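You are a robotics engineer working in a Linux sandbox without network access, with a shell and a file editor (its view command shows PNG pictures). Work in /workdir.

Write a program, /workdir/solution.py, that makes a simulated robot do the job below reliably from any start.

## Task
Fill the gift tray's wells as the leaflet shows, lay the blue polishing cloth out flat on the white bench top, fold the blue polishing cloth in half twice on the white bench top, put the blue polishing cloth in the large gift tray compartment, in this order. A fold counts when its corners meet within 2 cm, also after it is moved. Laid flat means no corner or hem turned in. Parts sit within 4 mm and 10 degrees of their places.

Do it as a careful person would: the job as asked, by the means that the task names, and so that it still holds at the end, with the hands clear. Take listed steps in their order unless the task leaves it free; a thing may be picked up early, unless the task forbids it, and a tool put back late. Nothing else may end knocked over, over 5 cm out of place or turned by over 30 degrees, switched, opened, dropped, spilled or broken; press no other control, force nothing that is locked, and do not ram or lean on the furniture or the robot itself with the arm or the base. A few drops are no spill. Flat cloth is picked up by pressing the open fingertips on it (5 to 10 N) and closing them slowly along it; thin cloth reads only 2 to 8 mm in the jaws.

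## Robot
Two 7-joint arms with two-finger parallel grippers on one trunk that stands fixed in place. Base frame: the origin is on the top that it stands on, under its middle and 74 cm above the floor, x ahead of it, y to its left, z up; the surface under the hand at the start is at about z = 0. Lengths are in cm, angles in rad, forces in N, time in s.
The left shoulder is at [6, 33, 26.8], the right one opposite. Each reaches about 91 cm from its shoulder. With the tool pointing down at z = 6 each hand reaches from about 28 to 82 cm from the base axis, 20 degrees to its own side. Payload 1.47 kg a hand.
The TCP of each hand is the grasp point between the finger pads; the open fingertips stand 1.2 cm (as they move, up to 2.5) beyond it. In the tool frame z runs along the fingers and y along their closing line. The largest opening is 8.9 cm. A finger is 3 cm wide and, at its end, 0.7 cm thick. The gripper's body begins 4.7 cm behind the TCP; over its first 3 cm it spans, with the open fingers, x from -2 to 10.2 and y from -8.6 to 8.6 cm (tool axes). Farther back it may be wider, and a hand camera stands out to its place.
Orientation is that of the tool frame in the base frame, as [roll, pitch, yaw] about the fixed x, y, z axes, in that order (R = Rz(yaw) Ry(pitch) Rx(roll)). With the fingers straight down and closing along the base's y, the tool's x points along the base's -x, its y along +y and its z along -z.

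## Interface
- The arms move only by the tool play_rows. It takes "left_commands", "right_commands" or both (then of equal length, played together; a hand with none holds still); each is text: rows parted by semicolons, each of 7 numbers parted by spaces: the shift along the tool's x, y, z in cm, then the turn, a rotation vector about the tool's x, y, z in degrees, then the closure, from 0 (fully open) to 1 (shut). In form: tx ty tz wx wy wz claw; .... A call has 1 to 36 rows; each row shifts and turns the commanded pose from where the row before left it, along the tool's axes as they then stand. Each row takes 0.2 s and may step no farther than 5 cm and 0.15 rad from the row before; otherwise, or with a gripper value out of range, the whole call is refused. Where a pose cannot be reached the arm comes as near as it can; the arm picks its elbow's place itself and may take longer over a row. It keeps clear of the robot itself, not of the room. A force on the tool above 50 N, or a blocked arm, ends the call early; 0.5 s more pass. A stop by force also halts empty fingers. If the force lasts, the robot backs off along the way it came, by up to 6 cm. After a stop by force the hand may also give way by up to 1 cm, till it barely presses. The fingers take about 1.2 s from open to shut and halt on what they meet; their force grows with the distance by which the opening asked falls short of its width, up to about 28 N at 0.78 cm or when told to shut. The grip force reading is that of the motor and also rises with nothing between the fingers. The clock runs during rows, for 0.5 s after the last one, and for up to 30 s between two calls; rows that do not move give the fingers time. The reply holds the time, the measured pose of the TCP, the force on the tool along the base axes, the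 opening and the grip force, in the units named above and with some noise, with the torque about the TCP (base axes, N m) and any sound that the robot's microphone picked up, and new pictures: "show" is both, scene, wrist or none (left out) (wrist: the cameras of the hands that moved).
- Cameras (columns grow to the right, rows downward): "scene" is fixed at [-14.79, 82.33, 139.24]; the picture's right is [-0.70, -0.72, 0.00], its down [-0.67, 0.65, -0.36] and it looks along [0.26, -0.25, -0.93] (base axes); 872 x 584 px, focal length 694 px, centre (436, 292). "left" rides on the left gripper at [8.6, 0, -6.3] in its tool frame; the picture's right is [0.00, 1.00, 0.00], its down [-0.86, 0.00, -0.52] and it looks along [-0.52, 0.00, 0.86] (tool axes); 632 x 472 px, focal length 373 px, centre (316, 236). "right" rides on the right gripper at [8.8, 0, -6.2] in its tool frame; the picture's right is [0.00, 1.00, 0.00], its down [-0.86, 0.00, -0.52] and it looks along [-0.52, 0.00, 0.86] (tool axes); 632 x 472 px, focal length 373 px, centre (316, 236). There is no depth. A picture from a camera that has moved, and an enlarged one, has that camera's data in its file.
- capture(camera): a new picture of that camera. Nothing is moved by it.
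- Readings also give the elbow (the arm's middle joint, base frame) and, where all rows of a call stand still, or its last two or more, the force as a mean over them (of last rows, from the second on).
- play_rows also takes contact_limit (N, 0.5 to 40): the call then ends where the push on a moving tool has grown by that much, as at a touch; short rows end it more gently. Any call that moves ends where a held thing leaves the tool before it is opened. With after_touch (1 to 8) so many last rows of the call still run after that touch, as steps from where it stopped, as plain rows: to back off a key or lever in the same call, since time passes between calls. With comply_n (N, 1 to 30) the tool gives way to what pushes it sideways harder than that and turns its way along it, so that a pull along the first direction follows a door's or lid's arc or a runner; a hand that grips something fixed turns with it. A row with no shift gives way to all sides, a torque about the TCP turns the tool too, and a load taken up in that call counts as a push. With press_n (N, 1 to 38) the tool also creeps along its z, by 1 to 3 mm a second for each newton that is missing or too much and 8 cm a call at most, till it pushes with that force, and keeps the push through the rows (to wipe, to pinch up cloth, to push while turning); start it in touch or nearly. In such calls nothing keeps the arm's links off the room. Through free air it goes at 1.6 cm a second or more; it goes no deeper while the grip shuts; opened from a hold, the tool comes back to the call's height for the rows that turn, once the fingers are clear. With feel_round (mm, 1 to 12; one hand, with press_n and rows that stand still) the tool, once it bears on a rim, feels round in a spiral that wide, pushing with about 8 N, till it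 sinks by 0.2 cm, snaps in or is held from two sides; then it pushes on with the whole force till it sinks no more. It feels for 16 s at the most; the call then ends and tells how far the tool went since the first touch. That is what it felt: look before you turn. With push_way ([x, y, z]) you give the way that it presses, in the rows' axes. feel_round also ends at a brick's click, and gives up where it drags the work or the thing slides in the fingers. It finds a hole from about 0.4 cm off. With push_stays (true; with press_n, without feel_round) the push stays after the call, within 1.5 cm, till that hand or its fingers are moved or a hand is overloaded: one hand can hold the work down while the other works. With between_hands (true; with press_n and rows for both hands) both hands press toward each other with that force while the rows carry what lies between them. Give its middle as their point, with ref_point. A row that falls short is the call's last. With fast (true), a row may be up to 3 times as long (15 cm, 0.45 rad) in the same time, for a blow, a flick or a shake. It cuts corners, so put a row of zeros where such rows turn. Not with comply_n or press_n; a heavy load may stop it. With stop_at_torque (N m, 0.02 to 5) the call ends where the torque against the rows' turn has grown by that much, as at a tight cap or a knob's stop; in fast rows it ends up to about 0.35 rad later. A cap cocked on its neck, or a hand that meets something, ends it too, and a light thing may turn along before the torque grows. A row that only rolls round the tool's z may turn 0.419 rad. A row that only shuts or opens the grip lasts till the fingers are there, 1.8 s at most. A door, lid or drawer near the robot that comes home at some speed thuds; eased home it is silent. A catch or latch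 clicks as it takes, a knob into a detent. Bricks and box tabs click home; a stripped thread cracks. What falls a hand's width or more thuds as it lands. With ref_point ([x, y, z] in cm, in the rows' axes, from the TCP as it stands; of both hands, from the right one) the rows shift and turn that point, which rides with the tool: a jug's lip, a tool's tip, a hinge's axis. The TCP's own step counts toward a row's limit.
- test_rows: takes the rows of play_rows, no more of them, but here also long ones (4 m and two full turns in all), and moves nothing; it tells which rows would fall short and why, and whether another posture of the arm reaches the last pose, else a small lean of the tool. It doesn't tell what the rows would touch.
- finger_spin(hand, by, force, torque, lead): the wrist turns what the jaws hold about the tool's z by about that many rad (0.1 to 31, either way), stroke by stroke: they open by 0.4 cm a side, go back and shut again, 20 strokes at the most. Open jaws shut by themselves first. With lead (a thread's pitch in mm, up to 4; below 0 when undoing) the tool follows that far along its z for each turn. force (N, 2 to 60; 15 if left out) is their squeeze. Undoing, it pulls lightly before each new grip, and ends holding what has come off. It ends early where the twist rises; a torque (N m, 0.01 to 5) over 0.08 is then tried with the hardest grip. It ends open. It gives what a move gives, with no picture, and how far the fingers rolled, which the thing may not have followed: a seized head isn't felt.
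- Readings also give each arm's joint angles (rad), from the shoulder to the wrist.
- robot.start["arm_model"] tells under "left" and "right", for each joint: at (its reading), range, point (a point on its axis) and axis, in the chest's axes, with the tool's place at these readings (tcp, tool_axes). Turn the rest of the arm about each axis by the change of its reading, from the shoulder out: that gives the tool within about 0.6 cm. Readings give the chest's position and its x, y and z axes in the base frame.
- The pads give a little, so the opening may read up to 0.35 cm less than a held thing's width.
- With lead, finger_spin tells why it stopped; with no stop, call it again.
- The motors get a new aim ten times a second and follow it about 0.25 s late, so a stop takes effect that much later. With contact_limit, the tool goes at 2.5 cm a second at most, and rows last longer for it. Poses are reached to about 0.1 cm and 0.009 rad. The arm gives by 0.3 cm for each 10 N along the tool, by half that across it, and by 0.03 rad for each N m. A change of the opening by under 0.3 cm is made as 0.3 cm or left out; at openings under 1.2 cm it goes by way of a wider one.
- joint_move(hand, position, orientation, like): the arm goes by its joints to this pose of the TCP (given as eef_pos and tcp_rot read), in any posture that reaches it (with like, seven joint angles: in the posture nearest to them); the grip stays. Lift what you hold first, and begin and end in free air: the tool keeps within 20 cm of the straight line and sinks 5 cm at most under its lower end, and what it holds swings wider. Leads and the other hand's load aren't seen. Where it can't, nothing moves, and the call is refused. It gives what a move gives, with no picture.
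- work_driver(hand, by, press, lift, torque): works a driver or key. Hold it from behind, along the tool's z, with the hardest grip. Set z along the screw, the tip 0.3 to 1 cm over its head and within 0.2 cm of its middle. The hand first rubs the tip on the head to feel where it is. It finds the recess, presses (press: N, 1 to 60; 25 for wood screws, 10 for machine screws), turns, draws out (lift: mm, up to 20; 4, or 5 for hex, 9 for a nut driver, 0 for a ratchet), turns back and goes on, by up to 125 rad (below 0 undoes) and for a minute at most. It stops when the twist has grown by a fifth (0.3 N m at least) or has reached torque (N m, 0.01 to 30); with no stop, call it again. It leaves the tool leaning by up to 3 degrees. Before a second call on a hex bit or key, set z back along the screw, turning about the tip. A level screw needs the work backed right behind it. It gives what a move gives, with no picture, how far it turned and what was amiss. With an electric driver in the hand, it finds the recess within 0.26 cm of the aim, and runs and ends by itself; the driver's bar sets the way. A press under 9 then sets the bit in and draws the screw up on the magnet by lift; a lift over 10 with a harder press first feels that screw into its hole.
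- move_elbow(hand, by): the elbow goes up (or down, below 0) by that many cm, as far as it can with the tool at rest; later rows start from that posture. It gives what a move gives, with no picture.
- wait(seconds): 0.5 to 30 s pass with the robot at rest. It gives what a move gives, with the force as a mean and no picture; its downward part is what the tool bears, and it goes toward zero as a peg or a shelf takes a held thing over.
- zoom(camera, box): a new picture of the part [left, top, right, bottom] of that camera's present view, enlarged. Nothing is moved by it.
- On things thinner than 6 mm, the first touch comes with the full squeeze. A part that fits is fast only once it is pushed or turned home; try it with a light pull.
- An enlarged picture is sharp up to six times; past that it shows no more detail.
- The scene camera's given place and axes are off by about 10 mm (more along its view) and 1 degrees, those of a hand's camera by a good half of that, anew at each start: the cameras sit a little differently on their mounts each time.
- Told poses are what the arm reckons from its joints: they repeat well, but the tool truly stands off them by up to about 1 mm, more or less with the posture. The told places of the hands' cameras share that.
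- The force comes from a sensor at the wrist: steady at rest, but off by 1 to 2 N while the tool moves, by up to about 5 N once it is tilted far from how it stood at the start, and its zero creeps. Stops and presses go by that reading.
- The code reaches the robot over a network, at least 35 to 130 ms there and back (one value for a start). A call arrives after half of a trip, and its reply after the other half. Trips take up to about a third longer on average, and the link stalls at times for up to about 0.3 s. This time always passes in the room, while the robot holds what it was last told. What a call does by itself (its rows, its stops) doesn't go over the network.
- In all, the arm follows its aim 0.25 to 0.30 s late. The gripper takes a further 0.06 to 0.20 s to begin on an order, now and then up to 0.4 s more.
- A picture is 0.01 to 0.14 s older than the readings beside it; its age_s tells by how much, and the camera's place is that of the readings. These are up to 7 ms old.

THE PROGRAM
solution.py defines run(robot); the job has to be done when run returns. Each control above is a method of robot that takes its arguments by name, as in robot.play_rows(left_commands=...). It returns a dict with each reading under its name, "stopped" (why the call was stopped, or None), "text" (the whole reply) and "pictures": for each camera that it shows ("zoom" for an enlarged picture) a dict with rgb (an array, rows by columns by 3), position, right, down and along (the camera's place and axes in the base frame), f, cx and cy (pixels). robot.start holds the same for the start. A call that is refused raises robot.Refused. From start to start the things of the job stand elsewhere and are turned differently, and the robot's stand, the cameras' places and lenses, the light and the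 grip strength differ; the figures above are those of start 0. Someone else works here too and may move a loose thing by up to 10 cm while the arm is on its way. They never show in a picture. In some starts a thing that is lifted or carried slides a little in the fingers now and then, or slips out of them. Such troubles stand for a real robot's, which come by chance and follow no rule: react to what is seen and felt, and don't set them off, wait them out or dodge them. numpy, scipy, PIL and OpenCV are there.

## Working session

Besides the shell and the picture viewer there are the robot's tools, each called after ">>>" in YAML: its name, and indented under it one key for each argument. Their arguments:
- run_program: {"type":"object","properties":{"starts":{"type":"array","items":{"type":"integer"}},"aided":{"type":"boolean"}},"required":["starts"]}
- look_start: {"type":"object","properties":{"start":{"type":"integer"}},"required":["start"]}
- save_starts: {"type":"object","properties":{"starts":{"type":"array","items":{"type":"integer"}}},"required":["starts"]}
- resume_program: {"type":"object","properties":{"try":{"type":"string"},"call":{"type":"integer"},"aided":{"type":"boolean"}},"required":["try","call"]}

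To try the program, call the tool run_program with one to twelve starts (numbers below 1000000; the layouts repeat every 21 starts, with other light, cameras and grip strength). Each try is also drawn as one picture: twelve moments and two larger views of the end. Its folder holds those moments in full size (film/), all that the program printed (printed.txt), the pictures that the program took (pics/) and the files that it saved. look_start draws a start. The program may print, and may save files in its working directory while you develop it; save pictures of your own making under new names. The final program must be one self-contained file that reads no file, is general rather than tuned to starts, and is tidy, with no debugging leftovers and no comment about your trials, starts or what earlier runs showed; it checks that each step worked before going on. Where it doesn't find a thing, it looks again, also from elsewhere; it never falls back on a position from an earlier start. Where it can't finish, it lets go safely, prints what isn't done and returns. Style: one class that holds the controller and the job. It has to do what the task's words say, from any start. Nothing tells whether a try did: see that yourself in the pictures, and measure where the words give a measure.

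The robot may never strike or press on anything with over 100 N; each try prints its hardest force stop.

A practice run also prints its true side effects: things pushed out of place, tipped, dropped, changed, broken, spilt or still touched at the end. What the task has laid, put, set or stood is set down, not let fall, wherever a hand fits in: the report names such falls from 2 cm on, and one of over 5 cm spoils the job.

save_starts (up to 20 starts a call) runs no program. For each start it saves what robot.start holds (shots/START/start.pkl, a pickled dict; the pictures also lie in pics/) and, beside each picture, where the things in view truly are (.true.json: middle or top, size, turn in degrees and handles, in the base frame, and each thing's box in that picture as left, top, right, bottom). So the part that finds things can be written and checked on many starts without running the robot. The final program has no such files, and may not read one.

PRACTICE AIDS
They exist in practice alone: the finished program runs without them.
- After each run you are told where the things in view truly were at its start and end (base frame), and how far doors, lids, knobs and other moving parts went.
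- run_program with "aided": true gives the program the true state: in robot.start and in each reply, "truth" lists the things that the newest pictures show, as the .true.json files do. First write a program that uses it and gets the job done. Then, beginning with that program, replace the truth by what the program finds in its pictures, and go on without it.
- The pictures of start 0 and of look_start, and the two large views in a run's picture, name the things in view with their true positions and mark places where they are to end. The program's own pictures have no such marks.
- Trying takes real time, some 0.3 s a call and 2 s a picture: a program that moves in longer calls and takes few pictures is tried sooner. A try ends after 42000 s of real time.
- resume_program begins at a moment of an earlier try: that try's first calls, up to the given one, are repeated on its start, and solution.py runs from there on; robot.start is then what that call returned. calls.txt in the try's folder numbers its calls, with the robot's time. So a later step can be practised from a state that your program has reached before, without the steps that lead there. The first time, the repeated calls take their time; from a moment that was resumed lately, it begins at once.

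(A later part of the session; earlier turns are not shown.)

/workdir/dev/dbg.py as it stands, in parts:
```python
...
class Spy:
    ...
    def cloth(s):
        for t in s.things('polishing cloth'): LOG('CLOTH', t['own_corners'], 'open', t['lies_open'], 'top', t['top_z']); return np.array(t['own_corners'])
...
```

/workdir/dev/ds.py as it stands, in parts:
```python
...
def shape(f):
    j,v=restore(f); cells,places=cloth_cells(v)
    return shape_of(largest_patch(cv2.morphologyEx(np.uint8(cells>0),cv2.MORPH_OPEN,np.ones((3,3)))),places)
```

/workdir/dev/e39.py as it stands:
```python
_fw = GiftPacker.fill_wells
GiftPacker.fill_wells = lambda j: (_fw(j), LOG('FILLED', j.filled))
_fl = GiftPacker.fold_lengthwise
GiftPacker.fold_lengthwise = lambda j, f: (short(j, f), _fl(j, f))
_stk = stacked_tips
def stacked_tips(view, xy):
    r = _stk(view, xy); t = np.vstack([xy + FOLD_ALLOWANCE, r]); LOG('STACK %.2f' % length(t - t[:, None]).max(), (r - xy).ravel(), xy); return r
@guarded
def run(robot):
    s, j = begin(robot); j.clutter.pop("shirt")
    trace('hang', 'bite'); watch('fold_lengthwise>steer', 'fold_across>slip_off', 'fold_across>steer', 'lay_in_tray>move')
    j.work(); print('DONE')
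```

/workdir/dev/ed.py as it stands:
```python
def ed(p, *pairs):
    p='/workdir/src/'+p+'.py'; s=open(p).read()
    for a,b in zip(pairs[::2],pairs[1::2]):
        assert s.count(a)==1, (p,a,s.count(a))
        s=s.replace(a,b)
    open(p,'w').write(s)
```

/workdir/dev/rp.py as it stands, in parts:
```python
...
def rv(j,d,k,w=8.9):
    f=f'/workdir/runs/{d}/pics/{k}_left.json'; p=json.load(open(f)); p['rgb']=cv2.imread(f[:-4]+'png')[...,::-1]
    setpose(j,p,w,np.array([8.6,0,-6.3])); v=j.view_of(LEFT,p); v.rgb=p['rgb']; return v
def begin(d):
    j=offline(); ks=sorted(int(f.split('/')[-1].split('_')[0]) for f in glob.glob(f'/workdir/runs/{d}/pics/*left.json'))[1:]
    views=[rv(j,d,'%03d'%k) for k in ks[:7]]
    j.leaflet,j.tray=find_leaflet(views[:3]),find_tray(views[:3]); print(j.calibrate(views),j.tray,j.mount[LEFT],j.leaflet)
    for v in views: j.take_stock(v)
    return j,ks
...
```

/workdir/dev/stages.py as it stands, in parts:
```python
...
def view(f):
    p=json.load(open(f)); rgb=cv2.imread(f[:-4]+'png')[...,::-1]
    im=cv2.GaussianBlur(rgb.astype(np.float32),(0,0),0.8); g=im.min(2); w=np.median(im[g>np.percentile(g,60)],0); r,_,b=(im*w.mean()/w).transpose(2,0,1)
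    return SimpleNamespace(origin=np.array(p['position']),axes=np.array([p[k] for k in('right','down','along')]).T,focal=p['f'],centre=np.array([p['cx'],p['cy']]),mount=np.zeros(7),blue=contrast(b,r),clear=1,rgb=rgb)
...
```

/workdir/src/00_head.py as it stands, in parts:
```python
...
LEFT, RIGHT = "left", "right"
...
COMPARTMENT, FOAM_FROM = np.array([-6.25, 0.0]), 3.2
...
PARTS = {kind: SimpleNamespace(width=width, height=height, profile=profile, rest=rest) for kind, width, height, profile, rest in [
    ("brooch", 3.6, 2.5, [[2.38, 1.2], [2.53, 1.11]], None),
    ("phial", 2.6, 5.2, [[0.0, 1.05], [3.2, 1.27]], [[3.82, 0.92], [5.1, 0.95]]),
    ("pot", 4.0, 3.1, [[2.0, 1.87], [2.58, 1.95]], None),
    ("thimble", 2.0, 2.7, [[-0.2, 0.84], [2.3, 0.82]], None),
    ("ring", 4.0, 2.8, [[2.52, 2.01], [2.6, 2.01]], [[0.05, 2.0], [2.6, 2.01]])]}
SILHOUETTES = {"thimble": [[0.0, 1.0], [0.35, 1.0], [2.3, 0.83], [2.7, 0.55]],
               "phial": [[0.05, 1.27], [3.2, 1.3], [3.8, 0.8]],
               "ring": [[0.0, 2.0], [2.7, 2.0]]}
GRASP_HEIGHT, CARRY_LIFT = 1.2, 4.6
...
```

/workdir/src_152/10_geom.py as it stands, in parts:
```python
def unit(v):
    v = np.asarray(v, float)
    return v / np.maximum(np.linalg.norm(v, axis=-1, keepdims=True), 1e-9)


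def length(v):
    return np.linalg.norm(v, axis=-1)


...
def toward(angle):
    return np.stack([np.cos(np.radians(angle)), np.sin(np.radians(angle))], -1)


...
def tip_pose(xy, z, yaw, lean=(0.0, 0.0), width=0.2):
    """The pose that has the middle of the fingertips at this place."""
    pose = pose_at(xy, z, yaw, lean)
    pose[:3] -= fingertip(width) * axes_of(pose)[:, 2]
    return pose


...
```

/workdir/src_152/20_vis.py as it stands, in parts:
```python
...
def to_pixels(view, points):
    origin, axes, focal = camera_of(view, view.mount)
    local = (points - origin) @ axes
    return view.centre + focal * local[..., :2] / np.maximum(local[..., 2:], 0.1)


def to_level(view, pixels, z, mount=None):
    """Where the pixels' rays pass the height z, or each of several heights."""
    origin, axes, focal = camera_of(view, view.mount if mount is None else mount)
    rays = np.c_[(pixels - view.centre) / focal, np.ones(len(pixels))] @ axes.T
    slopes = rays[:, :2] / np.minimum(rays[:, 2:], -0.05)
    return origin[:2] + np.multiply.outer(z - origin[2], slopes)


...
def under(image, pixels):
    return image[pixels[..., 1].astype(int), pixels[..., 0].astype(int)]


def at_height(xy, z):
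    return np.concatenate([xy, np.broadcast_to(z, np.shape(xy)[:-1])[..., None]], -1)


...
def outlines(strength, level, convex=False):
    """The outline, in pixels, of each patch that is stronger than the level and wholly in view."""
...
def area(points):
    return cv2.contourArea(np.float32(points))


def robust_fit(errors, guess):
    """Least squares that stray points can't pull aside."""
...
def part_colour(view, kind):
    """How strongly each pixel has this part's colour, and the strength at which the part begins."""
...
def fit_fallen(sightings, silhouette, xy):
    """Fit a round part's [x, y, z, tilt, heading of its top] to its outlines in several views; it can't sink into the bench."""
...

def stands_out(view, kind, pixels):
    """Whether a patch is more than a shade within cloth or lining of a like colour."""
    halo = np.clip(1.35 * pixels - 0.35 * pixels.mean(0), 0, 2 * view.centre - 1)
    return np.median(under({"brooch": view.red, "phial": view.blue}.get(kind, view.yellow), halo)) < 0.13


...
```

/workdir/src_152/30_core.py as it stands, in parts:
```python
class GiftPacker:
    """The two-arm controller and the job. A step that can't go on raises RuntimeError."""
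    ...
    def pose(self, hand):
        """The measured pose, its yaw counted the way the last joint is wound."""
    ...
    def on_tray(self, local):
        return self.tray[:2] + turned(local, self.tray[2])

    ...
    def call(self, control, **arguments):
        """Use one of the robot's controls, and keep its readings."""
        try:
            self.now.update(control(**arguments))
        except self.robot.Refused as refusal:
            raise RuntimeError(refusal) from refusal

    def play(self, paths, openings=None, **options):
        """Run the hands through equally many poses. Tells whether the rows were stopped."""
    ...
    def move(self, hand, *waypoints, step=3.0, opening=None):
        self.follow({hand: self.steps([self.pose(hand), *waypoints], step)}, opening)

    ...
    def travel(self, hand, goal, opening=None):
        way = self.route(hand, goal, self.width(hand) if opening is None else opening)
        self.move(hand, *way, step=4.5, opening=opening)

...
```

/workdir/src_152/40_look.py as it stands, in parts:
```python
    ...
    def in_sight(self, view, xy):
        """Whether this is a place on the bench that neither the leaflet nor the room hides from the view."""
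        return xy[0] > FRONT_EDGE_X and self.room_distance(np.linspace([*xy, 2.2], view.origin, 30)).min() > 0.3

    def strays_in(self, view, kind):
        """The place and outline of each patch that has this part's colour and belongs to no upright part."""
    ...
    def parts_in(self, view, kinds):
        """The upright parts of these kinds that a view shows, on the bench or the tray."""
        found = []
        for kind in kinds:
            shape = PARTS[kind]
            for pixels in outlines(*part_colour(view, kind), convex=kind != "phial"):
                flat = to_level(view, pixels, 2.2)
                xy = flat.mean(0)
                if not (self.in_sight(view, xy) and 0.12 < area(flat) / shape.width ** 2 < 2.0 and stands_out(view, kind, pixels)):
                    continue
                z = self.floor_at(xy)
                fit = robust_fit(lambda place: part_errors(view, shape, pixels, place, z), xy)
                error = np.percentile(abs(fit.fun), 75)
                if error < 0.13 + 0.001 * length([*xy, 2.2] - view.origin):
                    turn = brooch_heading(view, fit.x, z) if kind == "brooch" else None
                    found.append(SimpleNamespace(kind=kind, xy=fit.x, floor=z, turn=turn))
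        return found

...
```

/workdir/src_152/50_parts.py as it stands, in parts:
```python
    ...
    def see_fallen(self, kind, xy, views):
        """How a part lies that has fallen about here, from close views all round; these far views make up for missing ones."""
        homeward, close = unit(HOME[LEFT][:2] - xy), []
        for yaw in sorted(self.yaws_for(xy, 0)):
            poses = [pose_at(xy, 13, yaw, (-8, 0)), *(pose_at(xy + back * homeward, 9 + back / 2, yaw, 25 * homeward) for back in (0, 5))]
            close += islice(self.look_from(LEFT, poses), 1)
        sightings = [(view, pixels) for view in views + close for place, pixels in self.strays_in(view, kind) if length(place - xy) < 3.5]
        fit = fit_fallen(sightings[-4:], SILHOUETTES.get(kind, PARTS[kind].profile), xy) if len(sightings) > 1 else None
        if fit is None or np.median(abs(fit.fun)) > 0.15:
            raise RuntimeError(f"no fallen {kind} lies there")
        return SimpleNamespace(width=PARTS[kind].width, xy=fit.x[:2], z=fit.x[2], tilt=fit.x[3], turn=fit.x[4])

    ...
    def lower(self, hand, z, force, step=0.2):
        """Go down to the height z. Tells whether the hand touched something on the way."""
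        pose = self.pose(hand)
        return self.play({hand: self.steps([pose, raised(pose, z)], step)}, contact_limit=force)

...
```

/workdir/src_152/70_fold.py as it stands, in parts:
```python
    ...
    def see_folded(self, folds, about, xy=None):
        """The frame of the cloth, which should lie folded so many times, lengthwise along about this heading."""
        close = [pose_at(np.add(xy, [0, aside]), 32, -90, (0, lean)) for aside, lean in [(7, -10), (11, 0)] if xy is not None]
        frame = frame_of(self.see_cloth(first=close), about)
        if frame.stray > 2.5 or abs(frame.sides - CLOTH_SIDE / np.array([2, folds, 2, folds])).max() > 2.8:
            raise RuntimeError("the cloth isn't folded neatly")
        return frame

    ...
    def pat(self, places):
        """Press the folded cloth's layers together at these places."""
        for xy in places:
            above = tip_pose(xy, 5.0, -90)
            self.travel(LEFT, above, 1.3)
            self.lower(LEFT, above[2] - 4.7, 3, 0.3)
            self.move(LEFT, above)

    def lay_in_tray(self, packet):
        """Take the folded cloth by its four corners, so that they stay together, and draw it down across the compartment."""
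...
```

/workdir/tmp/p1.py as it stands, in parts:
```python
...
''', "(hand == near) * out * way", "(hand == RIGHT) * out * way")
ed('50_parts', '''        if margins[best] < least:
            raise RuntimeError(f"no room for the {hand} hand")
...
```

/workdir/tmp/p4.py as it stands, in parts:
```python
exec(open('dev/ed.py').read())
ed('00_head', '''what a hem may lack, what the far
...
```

```bash
cd /workdir; cat mk.sh; wc dev/dbg.py dev/e39.py; cat dev/dbg.py | cut -c1-220; tail -n 85 runs/152_start246/calls.txt | tr '\n' ';'; grep -c . runs/152_start2*/calls.txt | tr '\n' ' '; python3 - <<'E'
exec(open('/workdir/dev/rp.py').read().split("if __name__")[0])
j,ks=begin('152_start246'); print(j.white)
E
```

```text
cat src/[0-8]*.py dev/dbg.py "$@" > solution.py; python3 -m py_compile solution.py
 112  768 6485 dev/dbg.py
  12   67  614 dev/e39.py
 124  835 7099 total


import pickle as _pk, time as _tm, sys as _sys, traceback as _tb
np.set_printoptions(precision=2, suppress=True, linewidth=200)
_log = open('log.txt', 'w')
def LOG(*a): print(*a, file=_log, flush=True)
class Spy:
    def __init__(s, robot):
        s.r = robot; s.start = robot.start; s.Refused = robot.Refused; s.n = 0; s.st = dict(robot.start); s.truth = robot.start.get('truth'); s.t0 = _tm.time(); s.job = None
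    def __getattr__(s, name):
        f = getattr(s.r, name)
        def call(**k):
            who = '>'.join(x.name for x in _tb.extract_stack()[-(7 if name == 'capture' else 8):-1] if x.name not in ('g', 'call', 'play', 'follow', 'run', '<module>', 'main', '_run_module_as_main', '_run_code', '<lambda
            if _tm.time()-s.t0 > CAP: raise TimeoutError('cap')
            r = f(**k); s.n += 1
            s.truth = r.get('truth', s.truth)
            if name in ('capture', 'zoom'):
                pic = list(r['pictures'].values())[0]
                _pk.dump({**{a: b for a, b in pic.items() if a != 'rgb'}, 'cam': k['camera'], 'truth': s.truth, 'who': who, 'job': {a: b for a, b in vars(s.job).items() if a not in ('robot', 'now')} if s.job else None,
                          'png': cv2.imencode('.png', pic['rgb'])[1], 'st': {a: b for a, b in s.st.items() if a not in ('pictures', 'truth')}}, open(f'c{s.n:03d}.pkl', 'wb'))
                LOG(f'#{s.n} cap {k["camera"]} {who}')
                if 'see_cloth' in who: s.cloth()
            else:
                s.st.update(r)
                hands = [h for h in ('left', 'right') if h+'_commands' in k or k.get('hand') == h]
                for h in hands:
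                    LOG(f"#{s.n} [{_tm.time()-s.t0:.0f}s t={s.st['t']:.0f}] {who} {h[0]} {pose_of(s.st[h+'_eef_pos'], Rotation.from_euler('xyz', s.st[h+'_tcp_rot']).as_matrix())} z={s.st[h+'_eef_pos'][2]} F={np.array(s.s
                for h in hands if s.job else []:
                    a = sweep(h, s.st[h+'_joint angles'], [pose_of(s.st[h+'_eef_pos'], Rotation.from_euler('xyz', s.st[h+'_tcp_rot']).as_matrix())], 1, [])
                    d = (box_distance(a.centres, *SILL)-a.radii).min()
                    if d < 0.35: LOG('    !! NEAR SILL %.2f' % d, h, who[-30:])
                for l in r['text'].split('\n'):
                    if not l.startswith(('t:', 'left_', 'right_', 'chest', 'head pan', 'stops so', 'hardest', 'truth')) and ('joints allow' not in l or 'out of reach' in l) and 'push on the' not in l and 'as much as was 
            return r
        return call
    def things(s, name): return [t for t in s.truth or [] if name in t['name']]
    def cloth(s):
        for t in s.things('polishing cloth'): LOG('CLOTH', t['own_corners'], 'open', t['lies_open'], 'top', t['top_z']); return np.array(t['own_corners'])
def begin(robot):
    spy = Spy(robot); j = GiftPacker(spy); spy.job = j
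    for h in SHOULDER:
        if robot.start[h+'_grip_force'] > 5: j.opening[h] = 0.0
    j.clutter['shirt'] = [(20, -8, 11, 11)]
    return spy, j
def trace(*names):
    def wrapm(name):
        f = getattr(GiftPacker, name)
        def g(*a, **k):
            r = f(*a, **k)
            def fmt(v):
                if isinstance(v, SimpleNamespace): return '{'+' '.join(f'{a}={fmt(b)}' for a, b in vars(v).items() if np.size(b) < 13)+'}'
                if isinstance(v, (list, tuple)): return '['+' '.join(map(fmt, v))+']'
                return f'{v:.2f}' if isinstance(v, (float, np.floating)) else str(v).replace('\n', '')
            LOG('   =', name, fmt(r), a[0].tray if name in ('track_tray', 'calibrate') else '')
            return r
        setattr(GiftPacker, name, g)
    for n in names: wrapm(n)
def guarded(f):
    def run(robot):
        try: f(robot)
        except Exception as e: LOG('FAIL', _tb.format_exc()); print('FAIL', repr(e))
    return run
def snap(*names):
    def wrapm(name):
        f = getattr(GiftPacker, name)
        def g(j, hands, *a, **k):
            r = f(j, hands, *a, **k)
            for h in hands: j.robot.capture(camera=h)
            return r
        setattr(GiftPacker, name, g)
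    for n in names: wrapm(n)
def watch(*names):
    play = GiftPacker.play
    def g(j, paths, *a, **k):
        r = play(j, paths, *a, **k); st = [x.name for x in _tb.extract_stack()]
        if any(all(p in st for p in n.split('>')) for n in names) and 'travel' not in st and 'touch_down' not in st:
            for h in paths: j.robot.capture(camera=h)
            j.robot.cloth()
        return r
    g.__code__ = g.__code__.replace(co_name='g'); GiftPacker.play = g
_fo = frame_of
def frame_of(cloth, *a):
    f = _fo(cloth, *a)
    if hasattr(cloth, 'told'): return f
    cloth.told = 1; LOG('FRAME area %.2f' % (cloth.area/28.7**2), 'mid', f.middle, 'h %.0f' % f.heading, 'sides', f.sides, 'skew %.1f stray %.1f' % (f.skew, f.stray), 'blunt', length(cloth.outline-f.corners[:,None]).min(
class suppress:
    def __init__(s, *e): s.e = e
    def __enter__(s): pass
    def __exit__(s, t, e, tb):
        if t and issubclass(t, s.e): return True
def short(j, f):
    C = j.robot.cloth(); out = []
    for c in f.corners:
        i = length(C[:,:2]-c).argmin(); out.append('c%d %.1f z%.1f' % (i, (c-C[i,:2]) @ unit(c-f.middle), C[i,2]))
    LOG('SHORT', ' | '.join(out))
class RuntimeError(RuntimeError):
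    def __init__(s, *a): super().__init__(*a); LOG('    !! RAISE', *a, '>'.join(x.name for x in _tb.extract_stack()[-6:-1] if x.name != 'g'))
_sm = GiftPacker.stroke_out
def _smooth(j, h, flaw): LOG('SMOOTH %d %.1f' % (round(wrap(flaw.inward+180-LANE[2])/45)*45, flaw.lack)); _sm(j, h, flaw)
GiftPacker.stroke_out = _smooth
_sc = GiftPacker.see_corner
def _seec(j, c):
    r = _sc(j, c); C = j.robot.cloth(); t = ''
    if C is not None: i = length(C[:,:2]-r.xy).argmin(); d = turned(C[i,:2]-r.xy, -r.inward); t = 'c%d in %.1f lat %.1f z %.1f' % (i, *d, C[i,2])
    LOG('CORNER %d lack %.2f h %.1f' % (round(wrap(c.inward+180-LANE[2])/45)*45, r.lack, r.height), t); return r
GiftPacker.see_corner = _seec
_uc = GiftPacker.uncurl
def _unc(j, c): LOG('UNCURL'); _uc(j, c)
GiftPacker.uncurl = _unc
_ft = find_tray
def find_tray(v): r = _ft(v); LOG('TRAY', r); return r
CAP = 7000
496 1040.3 s play_rows;497 1043.1 s play_rows;498 1046.0 s play_rows;499 1047.4 s play_rows;500 1049.1 s play_rows;501 1051.5 s play_rows;502 1053.6 s play_rows;503 1054.7 s wait;504 1054.8 s capture;505 1057.8 s play_rows;506 1061.5 s play_rows;507 1062.7 s play_rows;508 1066.2 s play_rows;509 1069.6 s play_rows;510 1070.6 s play_rows;511 1076.3 s play_rows;512 1080.5 s play_rows;513 1082.5 s play_rows;514 1086.3 s play_rows;515 1087.4 s play_rows;516 1088.5 s play_rows;517 1092.3 s play_rows;518 1093.3 s play_rows;519 1094.4 s play_rows;520 1095.5 s wait;521 1095.6 s capture;522 1097.7 s play_rows;523 1099.8 s play_rows;524 1100.9 s wait;525 1101.0 s capture;526 1103.2 s play_rows;527 1104.3 s joint_move;528 1108.7 s play_rows;529 1109.8 s wait;530 1109.9 s capture;531 1113.2 s play_rows;532 1114.5 s wait;533 1114.5 s capture;534 1117.0 s play_rows;535 1118.1 s wait;536 1118.3 s capture;537 1122.7 s play_rows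;538 1125.5 s play_rows;539 1133.0 s play_rows;540 1133.9 s play_rows;541 1135.6 s play_rows;542 1137.8 s play_rows;543 1139.9 s play_rows;544 1141.0 s wait;545 1141.1 s capture;546 1143.2 s play_rows;547 1145.3 s play_rows;548 1148.0 s play_rows;549 1151.0 s play_rows;550 1152.5 s play_rows;551 1154.3 s play_rows;552 1157.5 s play_rows;553 1159.7 s play_rows;554 1160.8 s wait;555 1160.9 s capture;556 1163.1 s play_rows;557 1166.2 s play_rows;558 1168.2 s play_rows;559 1171.6 s play_rows;560 1175.6 s play_rows;561 1176.7 s play_rows;562 1181.0 s play_rows;563 1182.8 s play_rows;564 1188.3 s play_rows;565 1193.3 s play_rows;566 1197.8 s play_rows;567 1198.8 s wait;568 1199.0 s capture;569 1202.2 s play_rows;570 1203.3 s wait;571 1203.4 s capture;572 1205.7 s play_rows;573 1206.8 s wait;574 1206.9 s capture;575 1210.3 s play_rows;576 1211.7 s joint_move;577 1214.5 s play_rows;578 1215.6 s wait;579 1215.7 s capture;580 1218.7 s play_rows;runs/152_start235/calls.txt:2198 runs/152_start236/calls.txt:468 runs/152_start237/calls.txt:947 runs/152_start238/calls.txt:2801 runs/152_start239/calls.txt:2985 runs/152_start240/calls.txt:390 runs/152_start241/calls.txt:402 runs/152_start242/calls.txt:475 runs/152_start243/calls.txt:425 runs/152_start244/calls.txt:565 runs/152_start245/calls.txt:922 runs/152_start246/calls.txt:580 True [16.36 70.43  2.78] [-0.12 -0.29 -0.85 -0.05  0.21 -0.09  0.36] [42.53 71.72  3.12]
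{'left': array([152.51, 143.9 , 128.98], dtype=float32)}
```

```bash
cd /workdir; sed -n 75,210p src/30_core.py
```

```text
            local = np.dstack([turned(points[..., :2] - self.tray[:2], -self.tray[2]), points[..., 2]])
            gaps.append(box_distance(local, [*-TRAY_HALF, -9], [*TRAY_HALF, TRAY_RIM]))
        cylinders = [[*xy, PARTS[kind].width * (0.62 if kind == "brooch" else 0.5), floor + PARTS[kind].height]
                     for kind, xy, floor in self.uprights()]
        cylinders += [row for rows in self.clutter.values() for row in rows]
        if cylinders:
            x, y, radius, height = np.transpose(cylinders)
            low = points[..., 2] < height.max() + 8
            near = points[low][:, None]
            distance = np.maximum(length(near[..., :2] - np.c_[x, y]) - radius, near[..., 2] - height)
            gaps[0][low] = distance.min(1)
        return np.min(gaps, 0)

    def uprights(self):
        """The kind, place and floor of each part that is known to stand loose or in its well."""
        return ([(part.kind, part.xy, part.floor) for part in self.loose]
                + [(WELLS[index].kind, self.on_tray(WELLS[index].xy), TRAY_FLOOR) for index in self.filled])

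    def on_tray(self, local):
        return self.tray[:2] + turned(local, self.tray[2])

    def margins(self, paths, width=None, in_tray=False):
        """The room that the arms have at each pose of their paths; below zero it can't be taken."""
        arms = {hand: sweep(hand, self.now[hand + "_joint angles"], paths.get(hand, [self.pose(hand)]),
                            width if width and hand in paths else self.width(hand), self.load[hand]) for hand in SHOULDER}
        left, right = arms.values()
        apart = length(left.centres[:, :, None] - right.centres[:, None]) - left.radii[:, None] - right.radii
        gaps = [apart.min((1, 2))]
        for arm in map(arms.get, paths):
            distance = np.minimum(self.room_distance(arm.centres), self.clutter_distance(arm.centres, in_tray))
            sill = (box_distance(arm.centres, *SILL) - arm.radii - 0.5).min(1)
            gaps += [arm.room, (distance - arm.radii).min(1), 3 * sill]
        return np.min(gaps, 0)

    def margin(self, ways, width=None, in_tray=False):
        """The least room along each hand's waypoints, not counting the way to the first."""
        waypoints = np.stack(list(ways.values()), 1)
        lead = self.steps([np.array([self.pose(hand) for hand in ways]), waypoints[0]], 8.0, 25.0)
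        poses = np.array([*lead, *self.steps(waypoints, 1.5)])
        return self.margins(dict(zip(ways, poses.swapaxes(0, 1))), width, in_tray)[len(lead) - 1:].min()

    def call(self, control, **arguments):
        """Use one of the robot's controls, and keep its readings."""
        try:
            self.now.update(control(**arguments))
        except self.robot.Refused as refusal:
            raise RuntimeError(refusal) from refusal

    def play(self, paths, openings=None, **options):
        """Run the hands through equally many poses. Tells whether the rows were stopped."""
        rows = {}
        for hand, poses in paths.items():
            poses = np.vstack([self.pose(hand), poses])
            axes = axes_of(poses)
            shifts = np.einsum("nij,ni->nj", axes[:-1], np.diff(poses[:, :3], axis=0))
            turns = Rotation.from_matrix(axes[:-1].transpose(0, 2, 1) @ axes[1:]).as_rotvec(degrees=True)
            asked = np.broadcast_to(self.opening[hand] if openings is None else openings, len(shifts))
            self.opening[hand] = asked[-1]
            table = np.c_[shifts, turns, np.clip(1 - asked / OPEN, 0, 1)]
            rows[hand + "_commands"] = [" ".join(f"{value:.4f}" for value in row) for row in table]
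        for first in range(0, len(shifts), 36):
            commands = {key: ";".join(lines[first:first + 36]) for key, lines in rows.items()}
            self.call(self.robot.play_rows, **commands, **options)
            if self.now["stopped"]:
                return True
        return False

    def follow(self, paths, openings=None):
        """Play paths that should meet nothing, and check that the hands arrived. Cloth may drop off open fingers."""
        while self.play(paths, openings):
            if "left the tool" not in self.now["stopped"] or any(self.load[hand] or self.opening[hand] == 0 for hand in paths):
                raise RuntimeError(self.now["stopped"])
            passed = sum(length(np.array(poses) - self.pose(hand)) for hand, poses in paths.items()).argmin()
            paths = {hand: poses[passed:] for hand, poses in paths.items()}
        for hand, poses in paths.items():
            if length(self.pose(hand)[:3] - poses[-1][:3]) > 1.5:
                raise RuntimeError(f"the {hand} hand fell short of its goal")

    def move(self, hand, *waypoints, step=3.0, opening=None):
        self.follow({hand: self.steps([self.pose(hand), *waypoints], step)}, opening)

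    def grip(self, hand, opening, rows=1, **options):
        openings = np.linspace(self.opening[hand], opening, rows + 1)[1:]
        self.play({hand: np.tile(self.pose(hand), (rows, 1))}, openings, **options)

    def route(self, hand, goal, width):
        """Waypoints through free air: the plainest way if it is clear, else one bent until it is."""
        start, base = self.pose(hand), SHOULDER[hand][:2]

        def rated(vias):
            margins = self.margins({hand: self.steps([start, start, *vias, goal], 1.5)}, width)
            ramp = 0.12 * np.arange(len(margins)) - 0.4
            wanted = np.minimum(1.2, np.minimum(margins[0] + ramp, max(margins[-1], 0.3) + ramp[::-1]))
            return SimpleNamespace(vias=vias, lack=(np.maximum(wanted - margins, 0) ** 2).sum(),
                                   passable=margins.min() > min(-0.3, margins[0] - 0.2, max(margins[-1], -0.7) - 0.1))

        bearing = (heading(start[:2] - base) + heading(goal[:2] - base)) / 2
        hub = base + 29.0 * toward(bearing) if hand == LEFT else [28.0, (start[1] + goal[1]) / 2]
        aside = turned(unit(goal[:2] - start[:2]), 90)
        plain = [[]] + [[shifted((start + goal) / 2, by * aside)] for by in (5, -5, 10, -10)]
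        for z in sorted({max(start[2], goal[2], floor) for floor in (0.0, 10.5, 14.0, 22.0, 30.0)}):
            plain += [[raised(start, z), raised(goal, z)],
                      [raised(start, z), pose_at(hub, z, (start[3] + goal[3]) / 2), raised(goal, z)]]
        plain += [[raised(start, max(start[2], 12)), pose_at(hub, 18, (start[3] + goal[3]) / 2), raised(goal, max(goal[2], 12))]]
        best = None
        for option in map(rated, plain):
            if best is None or option.lack < best.lack:
                best = option
            if best.lack < 0.05:
                break
        for _ in range(400):
            if best.lack < 0.05:
                break
            vias = np.array(best.vias) if len(best.vias) else np.linspace(start, goal, 5)[1:-1]
            vias[self.random.integers(len(vias))] += self.random.normal(0, [2, 2, 2.5, 10, 6, 6]) * self.random.uniform(0.3, 1.5)
            vias[:, 2] = np.maximum(vias[:, 2], min(start[2], goal[2]))
            best = min(best, rated(vias), key=lambda option: option.lack)
        if best.lack >= 0.05 and not best.passable:
            raise RuntimeError(f"no clear way for the {hand} hand")
        return [*best.vias, goal]

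    def travel(self, hand, goal, opening=None):
        way = self.route(hand, goal, self.width(hand) if opening is None else opening)
        self.move(hand, *way, step=4.5, opening=opening)

    def go_home(self, hand):
        """Go to the waiting place and there undo the twist that the upper arm has gathered."""
        home = HOME[hand]
        if length(self.pose(hand) - home) > 1.5:
            self.travel(hand, home)
        if self.twist(hand) > 0.2:
            joints = [np.radians(heading(home[:2] - SHOULDER[hand][:2])) * JOINT_SENSE[hand][0], -0.3, 0.0, 2.3, 0.0, 1.1, 0.0]
            posture = sweep(hand, joints, np.tile(home, (3, 1)), OPEN, []).joints
            angles = Rotation.from_matrix(axes_of(home)).as_euler("xyz")
            with suppress(RuntimeError):
                self.call(self.robot.joint_move, hand=hand, position=home[:3].tolist(), orientation=angles.tolist(), like=posture.tolist())
```

```bash
cd /workdir; cat dev/ed.py; python3 - <<'E'
exec(open('dev/ed.py').read())
ed('40_look','''            shape = PARTS[kind]
            for pixels in outlines(*part_colour(view, kind), convex=kind != "phial"):
                flat = to_level(view, pixels, 2.2)
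                xy = flat.mean(0)
                if not (self.in_sight(view, xy) and 0.12 < area(flat) / shape.width ** 2 < 2.0 and stands_out(view, kind, pixels)):
                    continue
''','''            shape, (colour, least) = PARTS[kind], part_colour(view, kind)
            levels = [least, 1.25 * least] if kind == "pot" else [least]  # the tray's lining is nearly as red as the pot's lid
            for pixels in (pixels for level in levels for pixels in outlines(colour, level, convex=kind != "phial")):
                flat = to_level(view, pixels, 2.2)
                xy = flat.mean(0)
                likely = self.in_sight(view, xy) and 0.12 < area(flat) / shape.width ** 2 < 2.0 and stands_out(view, kind, pixels)
                if not likely or any(part.kind == kind and length(part.xy - xy) < 1.5 for part in found):
                    continue
''')
E
cat > dev/rp2.py <<'E'
exec(open('/workdir/dev/rp.py').read().split("if __name__")[0])
d='152_start244'; j,ks=begin(d); j.filled={0,1}; j.loose=[p for p in j.loose if p.kind in('ring','thimble')]
for k in '111 123 127 130 134 137 195 198 201 205 208 211 215 218 221 224 229 232 235 239 242 245'.split():
    v=rv(j,d,k,4.5 if k=='111' else 8.9); print(k,v.origin,[p.xy for p in j.parts_in(v,['pot'])],[p for p,_ in j.strays_in(v,'pot')])
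for grp in ('127 130 134 137','163 166 169 173'):
  s=[(v,px) for v in (rv(j,d,k) for k in grp.split()) for pl,px in j.strays_in(v,'pot') if length(pl-[18,80.7])<3.5]
  for sil in (PARTS['pot'].profile,[[2.0,2.0],[2.6,2.0],[3.0,1.3]],[[2.0,2.0],[2.5,2.0],[2.9,1.6],[3.1,0.8]]):
    f=fit_fallen(s[-4:],sil,np.array([18.5,80.7])); print(f.x,np.median(abs(f.fun)),abs(f.fun).sum())
E
python3 dev/rp2.py
```

```text
def ed(p, *pairs):
    p='/workdir/src/'+p+'.py'; s=open(p).read()
    for a,b in zip(pairs[::2],pairs[1::2]):
        assert s.count(a)==1, (p,a,s.count(a))
        s=s.replace(a,b)
    open(p,'w').write(s)
True [22.87 80.36 -4.64] [-0.47 -0.04 -0.47  0.08 -0.58  0.39 -0.39] [43.16 73.75  1.25]
111 [22.83 73.34 15.01] [array([18.62, 80.68])] [array([18.34, 81.22])]
123 [20.08 89.07 42.66] [] [array([18.55, 80.64])]
127 [19.52 70.28 11.58] [array([18.53, 80.59])] [array([18.41, 81.58])]
130 [26.16 80.66 20.41] [array([18.59, 80.83])] [array([18.25, 81.03])]
134 [17.59 89.21 19.17] [array([18.58, 80.84])] [array([15.35, 72.19]), array([22.61, 71.62]), array([18.66, 80.42])]
137 [ 9.22 80.65 18.05] [array([18.52, 80.78])] [array([18.95, 80.88])]
195 [26.14 86.13 42.66] [] []
198 [11.66 70.14 34.59] [] []
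201 [32.04 58.3  42.57] [] []
205 [19.97 89.13 42.72] [] []
208 [ 6.75 61.08 34.71] [] []
211 [26.97 49.2  42.63] [] []
215 [15.01 80.2  42.47] [] []
218 [17.71 67.04 34.61] [] []
221 [38.07 55.32 42.59] [] []
224 [26.1  86.07 42.73] [] []
229 [11.7  70.04 34.58] [] []
232 [31.95 58.26 42.58] [] []
235 [20.3  89.2  42.65] [] []
239 [ 6.56 61.08 34.6 ] [] []
242 [27.04 49.17 42.58] [] []
245 [15.04 80.12 42.65] [] []
[ 18.58  80.58   3.72 175.72 117.81] 0.08053424468993997 15.664338164231435
[ 18.57  80.76   1.98   1.95 179.43] 0.04885049623746673 10.239428903716654
[ 18.57  80.75   2.05   2.64 164.98] 0.05394157451971654 11.280779248777247
[15.93 80.58  2.46 98.22  5.71] 0.09050293160999782 26.604316441735854
[16.03 80.73  2.33 95.85  1.73] 0.10587532448498396 22.081298501081292
[  17.72   80.78    2.23   87.52 -177.28] 0.08465471572628303 22.6771603100307
```

```bash
cd /workdir; cat > dev/rp3.py <<'E'
exec(open('/workdir/dev/rp.py').read().split("if __name__")[0])
d='152_start244'; j,ks=begin(d); j.filled={0,1}; j.loose=[p for p in j.loose if p.kind in('ring','thimble')]
S=[[(v,px) for v in (rv(j,d,k) for k in grp.split()) for pl,px in j.strays_in(v,'pot') if length(pl-[18,80.7])<3.5] for grp in ('127 130 134 137','163 166 169 173')]
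ways = toward(np.arange(0, 360, 15))
def cost(s,sil,x0):
    body = np.vstack([at_height(radius * ways, z - 1.5) for z, radius in sil])
    def errors(x):
        points = x[:3] + Rotation.from_euler("yz", x[3:]).apply(body)
        return np.ravel([((to_pixels(view, points) @ ways.T).max(0) - (pixels @ ways.T).max(0)) * length(view.origin - x[:3]) / view.focal for view, pixels in s])
    f=robust_fit(errors,np.array(x0)); return abs(f.fun).sum()
for sil in ([[2.0,2.0],[2.6,2.0],[3.0,1.3]],[[2.0,2.0],[2.5,2.0],[2.9,1.6],[3.1,0.8]],[[2.0,2.0],[2.6,2.0],[2.9,1.7],[3.1,0.9]],[[2.1,2.0],[2.6,2.0],[2.9,1.7],[3.1,0.9]],[[2.1,2.0],[2.6,2.0],[3.0,1.5]],[[2.1,2.0],[2.7,2.0],[3.0,1.6]],[[2.1,2.0],[2.6,1.95],[3.0,1.4]],[[2.1,2.0],[2.5,2.0],[2.95,1.5]]):
    print(sil,np.array([cost(S[0],sil,[18.5,80.7,2,.05,0]),cost(S[0],sil,[18.5,80.7,3.8,3.1,0]),cost(S[1],sil,[17.7,80.7,2.3,1.57,3.14]),cost(S[1],sil,[16,80.7,2.3,1.57,0])]))
t=[]
for v,px in S[1]:
    im=v.rgb[...,::-1].copy(); [cv2.circle(im,tuple(q.astype(int)),1,(0,255,0)) for q in px]; u=px.mean(0).astype(int); t.append(cv2.resize(im[u[1]-90:u[1]+90,u[0]-90:u[0]+90],(360,360)))
im=cv2.imread(f'/workdir/runs/{d}/pics/205_left.png'); t.append(cv2.resize(im[100:220,290:410],(360,360)))
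cv2.imwrite('/workdir/tmp/a.png',np.hstack(t))
E
python3 dev/rp3.py
```

```text
True [22.87 80.36 -4.64] [-0.47 -0.04 -0.47  0.08 -0.58  0.39 -0.39] [43.16 73.75  1.25]
[[2.0, 2.0], [2.6, 2.0], [3.0, 1.3]] [10.25  9.49 22.15 22.08]
[[2.0, 2.0], [2.5, 2.0], [2.9, 1.6], [3.1, 0.8]] [11.27 10.48 22.68 23.2 ]
[[2.0, 2.0], [2.6, 2.0], [2.9, 1.7], [3.1, 0.9]] [10.3   9.49 21.39 21.94]
[[2.1, 2.0], [2.6, 2.0], [2.9, 1.7], [3.1, 0.9]] [11.4  10.48 22.99 23.37]
[[2.1, 2.0], [2.6, 2.0], [3.0, 1.5]] [11.43 10.48 23.71 23.42]
[[2.1, 2.0], [2.7, 2.0], [3.0, 1.6]] [10.28  9.43 21.8  22.02]
[[2.1, 2.0], [2.6, 1.95], [3.0, 1.4]] [12.82 12.06 24.85 24.87]
[[2.1, 2.0], [2.5, 2.0], [2.95, 1.5]] [12.53 11.57 24.77 24.99]
```

View /workdir/tmp/a.png

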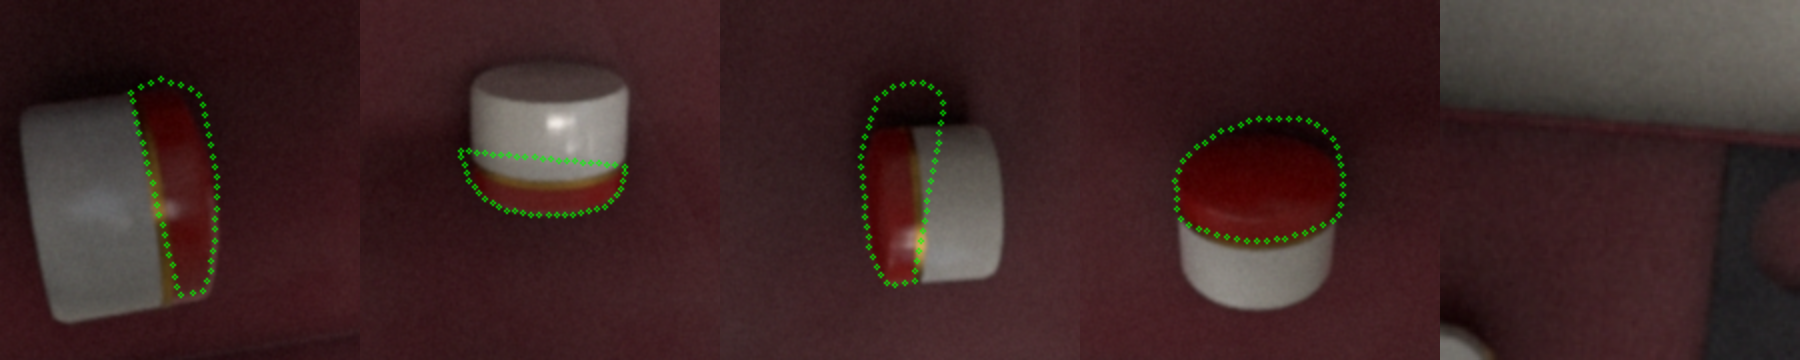

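```bash
cd /workdir; python3 - <<'E'
exec(open('dev/ed.py').read())
ed('00_head','''               "ring": [[0.0, 2.0], [2.7, 2.0]]}''','''               "pot": [[2.0, 2.0], [2.6, 2.0], [3.0, 1.3]],
               "ring": [[0.0, 2.0], [2.7, 2.0]]}''')
ed('20_vis','''def stands_out(view''','''def lid_outward(sightings, place):
    """A pot's fitted place, end for end if need be: its lid's outline is alike from both ends, but from below its body hides the middle."""
    axis = Rotation.from_euler("yz", place[3:], degrees=True).apply([0, 0, 1])
    lid = place[:3] + 0.9 * axis
    votes = [np.sign(under(view.red, to_pixels(view, lid)) - 0.15) * unit(view.origin - lid) @ axis for view, _ in sightings]
    return place if sum(votes) > 0 else np.r_[lid + 0.9 * axis, 180 - place[3], place[4] + 180]


def stands_out(view''')
ed('50_parts','''        return SimpleNamespace(width=PARTS[kind].width, xy=fit.x[:2], z=fit.x[2], tilt=fit.x[3], turn=fit.x[4])''',
'''        place = lid_outward(sightings[-4:], fit.x) if kind == "pot" else fit.x
        return SimpleNamespace(width=PARTS[kind].width, xy=place[:2], z=place[2], tilt=place[3], turn=place[4])''')
E
cat > dev/rp2.py <<'E'
exec(open('/workdir/dev/rp.py').read().split("if __name__")[0])
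d='152_start244'; j,ks=begin(d); j.filled={0,1}; j.loose=[p for p in j.loose if p.kind in('ring','thimble')]
for grp in ('127 130 134 137','163 166 169 173'):
  s=[(v,px) for v in (rv(j,d,k) for k in grp.split()) for pl,px in j.strays_in(v,'pot') if length(pl-[18,80.7])<3.5]
  for sil in (PARTS['pot'].profile,SILHOUETTES['pot']):
    f=fit_fallen(s[-4:],sil,np.array([18.5,80.7])); print(f.x,np.median(abs(f.fun)),lid_outward(s[-4:],f.x))
E
python3 dev/rp2.py
cat > dev/e55.py <<'E'
CAP=900
def probe(j,tag):
    j.robot.capture(camera=LEFT); C=j.robot.cloth()
    print(tag,'gap %.2f plan %.2f'%(length(C[:,None]-C).max(),length(C[:,None,:2]-C[:,:2]).max()),np.c_[C[:,:2]-C[:,:2].mean(0),C[:,2]].round(1).tolist(),flush=True); return C
def iron(j,xy,n,yaw=-90,rows=8):
    above=tip_pose(xy,5.0,yaw,width=1.3); j.travel(LEFT,above,1.3); j.lower(LEFT,above[2]-4.7,3,0.3)
    if n: j.play({LEFT:[j.pose(LEFT)]*rows},press_n=n)
    j.move(LEFT,above)
@guarded
def run(robot):
    spy,j=begin(robot); j.tray=np.array([16.36,70.43,2.78]); j.mount[LEFT][:]=[-0.12,-0.29,-0.85,-0.05,0.21,-0.09,0.36]; j.leaflet=np.array([42.53,71.72,3.12]); j.white[LEFT]=np.float32([152.5,143.9,129]); j.filled=set(range(6))
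    C=probe(j,'freed'); c=C[C[:,2].argmin(),:2]
    j.pat(c-[[1.8,7.2],[1.8,2.0]]); C=probe(j,'pat')
    fr=j.see_folded(2,0,c-7); probe(j,'seen')
    to=GiftPacker.take_overhang
    def t2(j,*a): probe(j,'edge'); r=to(j,*a); probe(j,'gripped'); return r
    GiftPacker.take_overhang=t2
    j.lay_in_tray(fr); C=probe(j,'tray'); m=j.on_tray(COMPARTMENT); c=C[:,:2].mean(0); w=unit(c-m); yaw=j.pose(LEFT)[3]; print(c,w,yaw)
    iron(j,c-2*w,0,yaw); probe(j,'pat2')
    iron(j,c-0.6*w,0,yaw); probe(j,'pat.6')
    iron(j,c-2*w,15,yaw); probe(j,'iron2')
    iron(j,c-0.6*w,15,yaw); probe(j,'iron.6')
    j.call(j.robot.wait,seconds=8); probe(j,'wait')
E
sh mk.sh dev/e55.py
```

```text
True [22.87 80.36 -4.64] [-0.47 -0.04 -0.47  0.08 -0.58  0.39 -0.39] [43.16 73.75  1.25]
[ 18.58  80.58   3.72 175.72 117.81] 0.08053424468993997 [ 18.52  80.7    1.92   4.28 297.81]
[ 18.57  80.76   1.98   1.95 179.43] 0.04885049623746673 [ 18.57  80.76   1.98   1.95 179.43]
[15.93 80.58  2.46 98.22  5.71] 0.09050293160999782 [ 17.7   80.76   2.21  81.78 185.71]
[16.03 80.73  2.33 95.85  1.73] 0.10587532448498396 [ 17.82  80.78   2.15  84.15 181.73]
```

>>> resume_program:
  try: "152_start246"
  call: 512
  aided: true

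```text
start 246: the program ran to its end; ended at 1222 s after 67 calls; force stops 0; side effects: none; picture: runs/153_start246/film.png
truly, at the start (base frame, cm): gift tray middle [16.4, 70.4, 1.1], turned -87.0 degrees; thimble middle [36.1, 44.8, 1.4], turned -70.0 degrees; napkin ring middle [38.1, 69.9, 1.4], turned -86.0 degrees; pill pot middle [26.1, 32.1, 1.6], turned -68.0 degrees; polish phial middle [37.9, 59.2, 2.6], turned -89.0 degrees; brooch mount middle [9.2, 94.3, 1.3], turned -89.0 degrees; blue polishing cloth middle [19.5, 44.7, 1.6], its own corners [[13.7, 49.4, 0.1], [9.6, 43.4, 1.0], [29.2, 41.0, 0.1], [22.7, 53.4, 0.1]], 26% lying open; white bench top top [29.6, 19.2, 0.0], turned -90.0 degrees; large gift tray compartment top [10.1, 70.1, 0.4], turned -87.0 degrees; yellow t-shirt middle [19.9, -7.1, 3.2], its own corners (two of the hem, then the upper outer ends) [[12.0, -7.5, 0.1], [19.2, -6.7, 0.1], [24.8, -16.9, 0.1], [14.4, 0.6, 0.1]], the middle of its top edge [28.3, -9.3, 0.5], 20% lying open
truly, at the end (base frame, cm): gift tray middle [16.4, 70.4, 1.1], turned -87.0 degrees; blue polishing cloth middle [10.8, 69.9, 0.9], its own corners [[3.9, 76.4, 0.6], [3.3, 76.5, 1.1], [2.8, 75.6, 1.1], [4.6, 76.6, 0.6]], 26% lying open; white bench top top [29.6, 19.2, 0.0], turned -90.0 degrees; large gift tray compartment top [10.2, 70.1, 0.4], turned -87.0 degrees; yellow t-shirt middle [19.9, -7.1, 3.2], its own corners (two of the hem, then the upper outer ends) [[12.0, -7.5, 0.1], [19.2, -6.7, 0.1], [24.8, -16.9, 0.1], [14.4, 0.6, 0.1]], the middle of its top edge [28.3, -9.3, 0.5], 20% lying open
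freed gap 2.06 plan 1.26 [[-0.1, 0.1, 0.1], [0.3, 0.5, 0.7], [-0.1, 0.1, 2.0], [-0.1, -0.7, 0.1]]
pat gap 1.75 plan 1.36 [[-0.0, -0.0, 0.1], [0.2, 0.6, 0.6], [-0.0, 0.2, 1.6], [-0.1, -0.7, 0.1]]
seen gap 1.75 plan 1.36 [[-0.0, -0.0, 0.1], [0.2, 0.6, 0.6], [-0.0, 0.2, 1.6], [-0.1, -0.7, 0.1]]
edge gap 2.71 plan 2.02 [[0.2, 0.2, -0.5], [-0.5, 0.3, -0.2], [-0.8, -0.6, 1.3], [1.1, 0.1, -0.5]]
gripped gap 2.15 plan 2.06 [[0.4, 0.1, 0.3], [-0.5, 0.3, 0.7], [-0.9, -0.6, 0.7], [1.0, 0.2, 0.1]]
tray gap 2.33 plan 1.86 [[0.2, 0.2, 0.6], [-0.4, 0.2, 1.2], [-0.7, -0.7, 2.0], [0.8, 0.4, 0.6]]
[ 3.77 76.12] [-0.73  0.69] -132.17214750038278
pat2 gap 2.03 plan 1.97 [[0.3, 0.1, 0.6], [-0.4, 0.2, 1.1], [-0.8, -0.7, 1.1], [0.9, 0.3, 0.6]]
pat.6 gap 2.17 plan 2.11 [[0.2, 0.2, 0.6], [-0.4, 0.2, 1.1], [-0.8, -0.7, 1.1], [0.9, 0.4, 0.6]]
iron2 gap 2.17 plan 2.11 [[0.2, 0.2, 0.6], [-0.4, 0.2, 1.1], [-0.8, -0.7, 1.1], [0.9, 0.4, 0.6]]
iron.6 gap 2.12 plan 2.06 [[0.2, 0.1, 0.6], [-0.4, 0.2, 1.1], [-0.8, -0.7, 1.1], [0.9, 0.3, 0.6]]
wait gap 2.12 plan 2.06 [[0.2, 0.1, 0.6], [-0.4, 0.2, 1.1], [-0.8, -0.7, 1.1], [0.9, 0.3, 0.6]]
```

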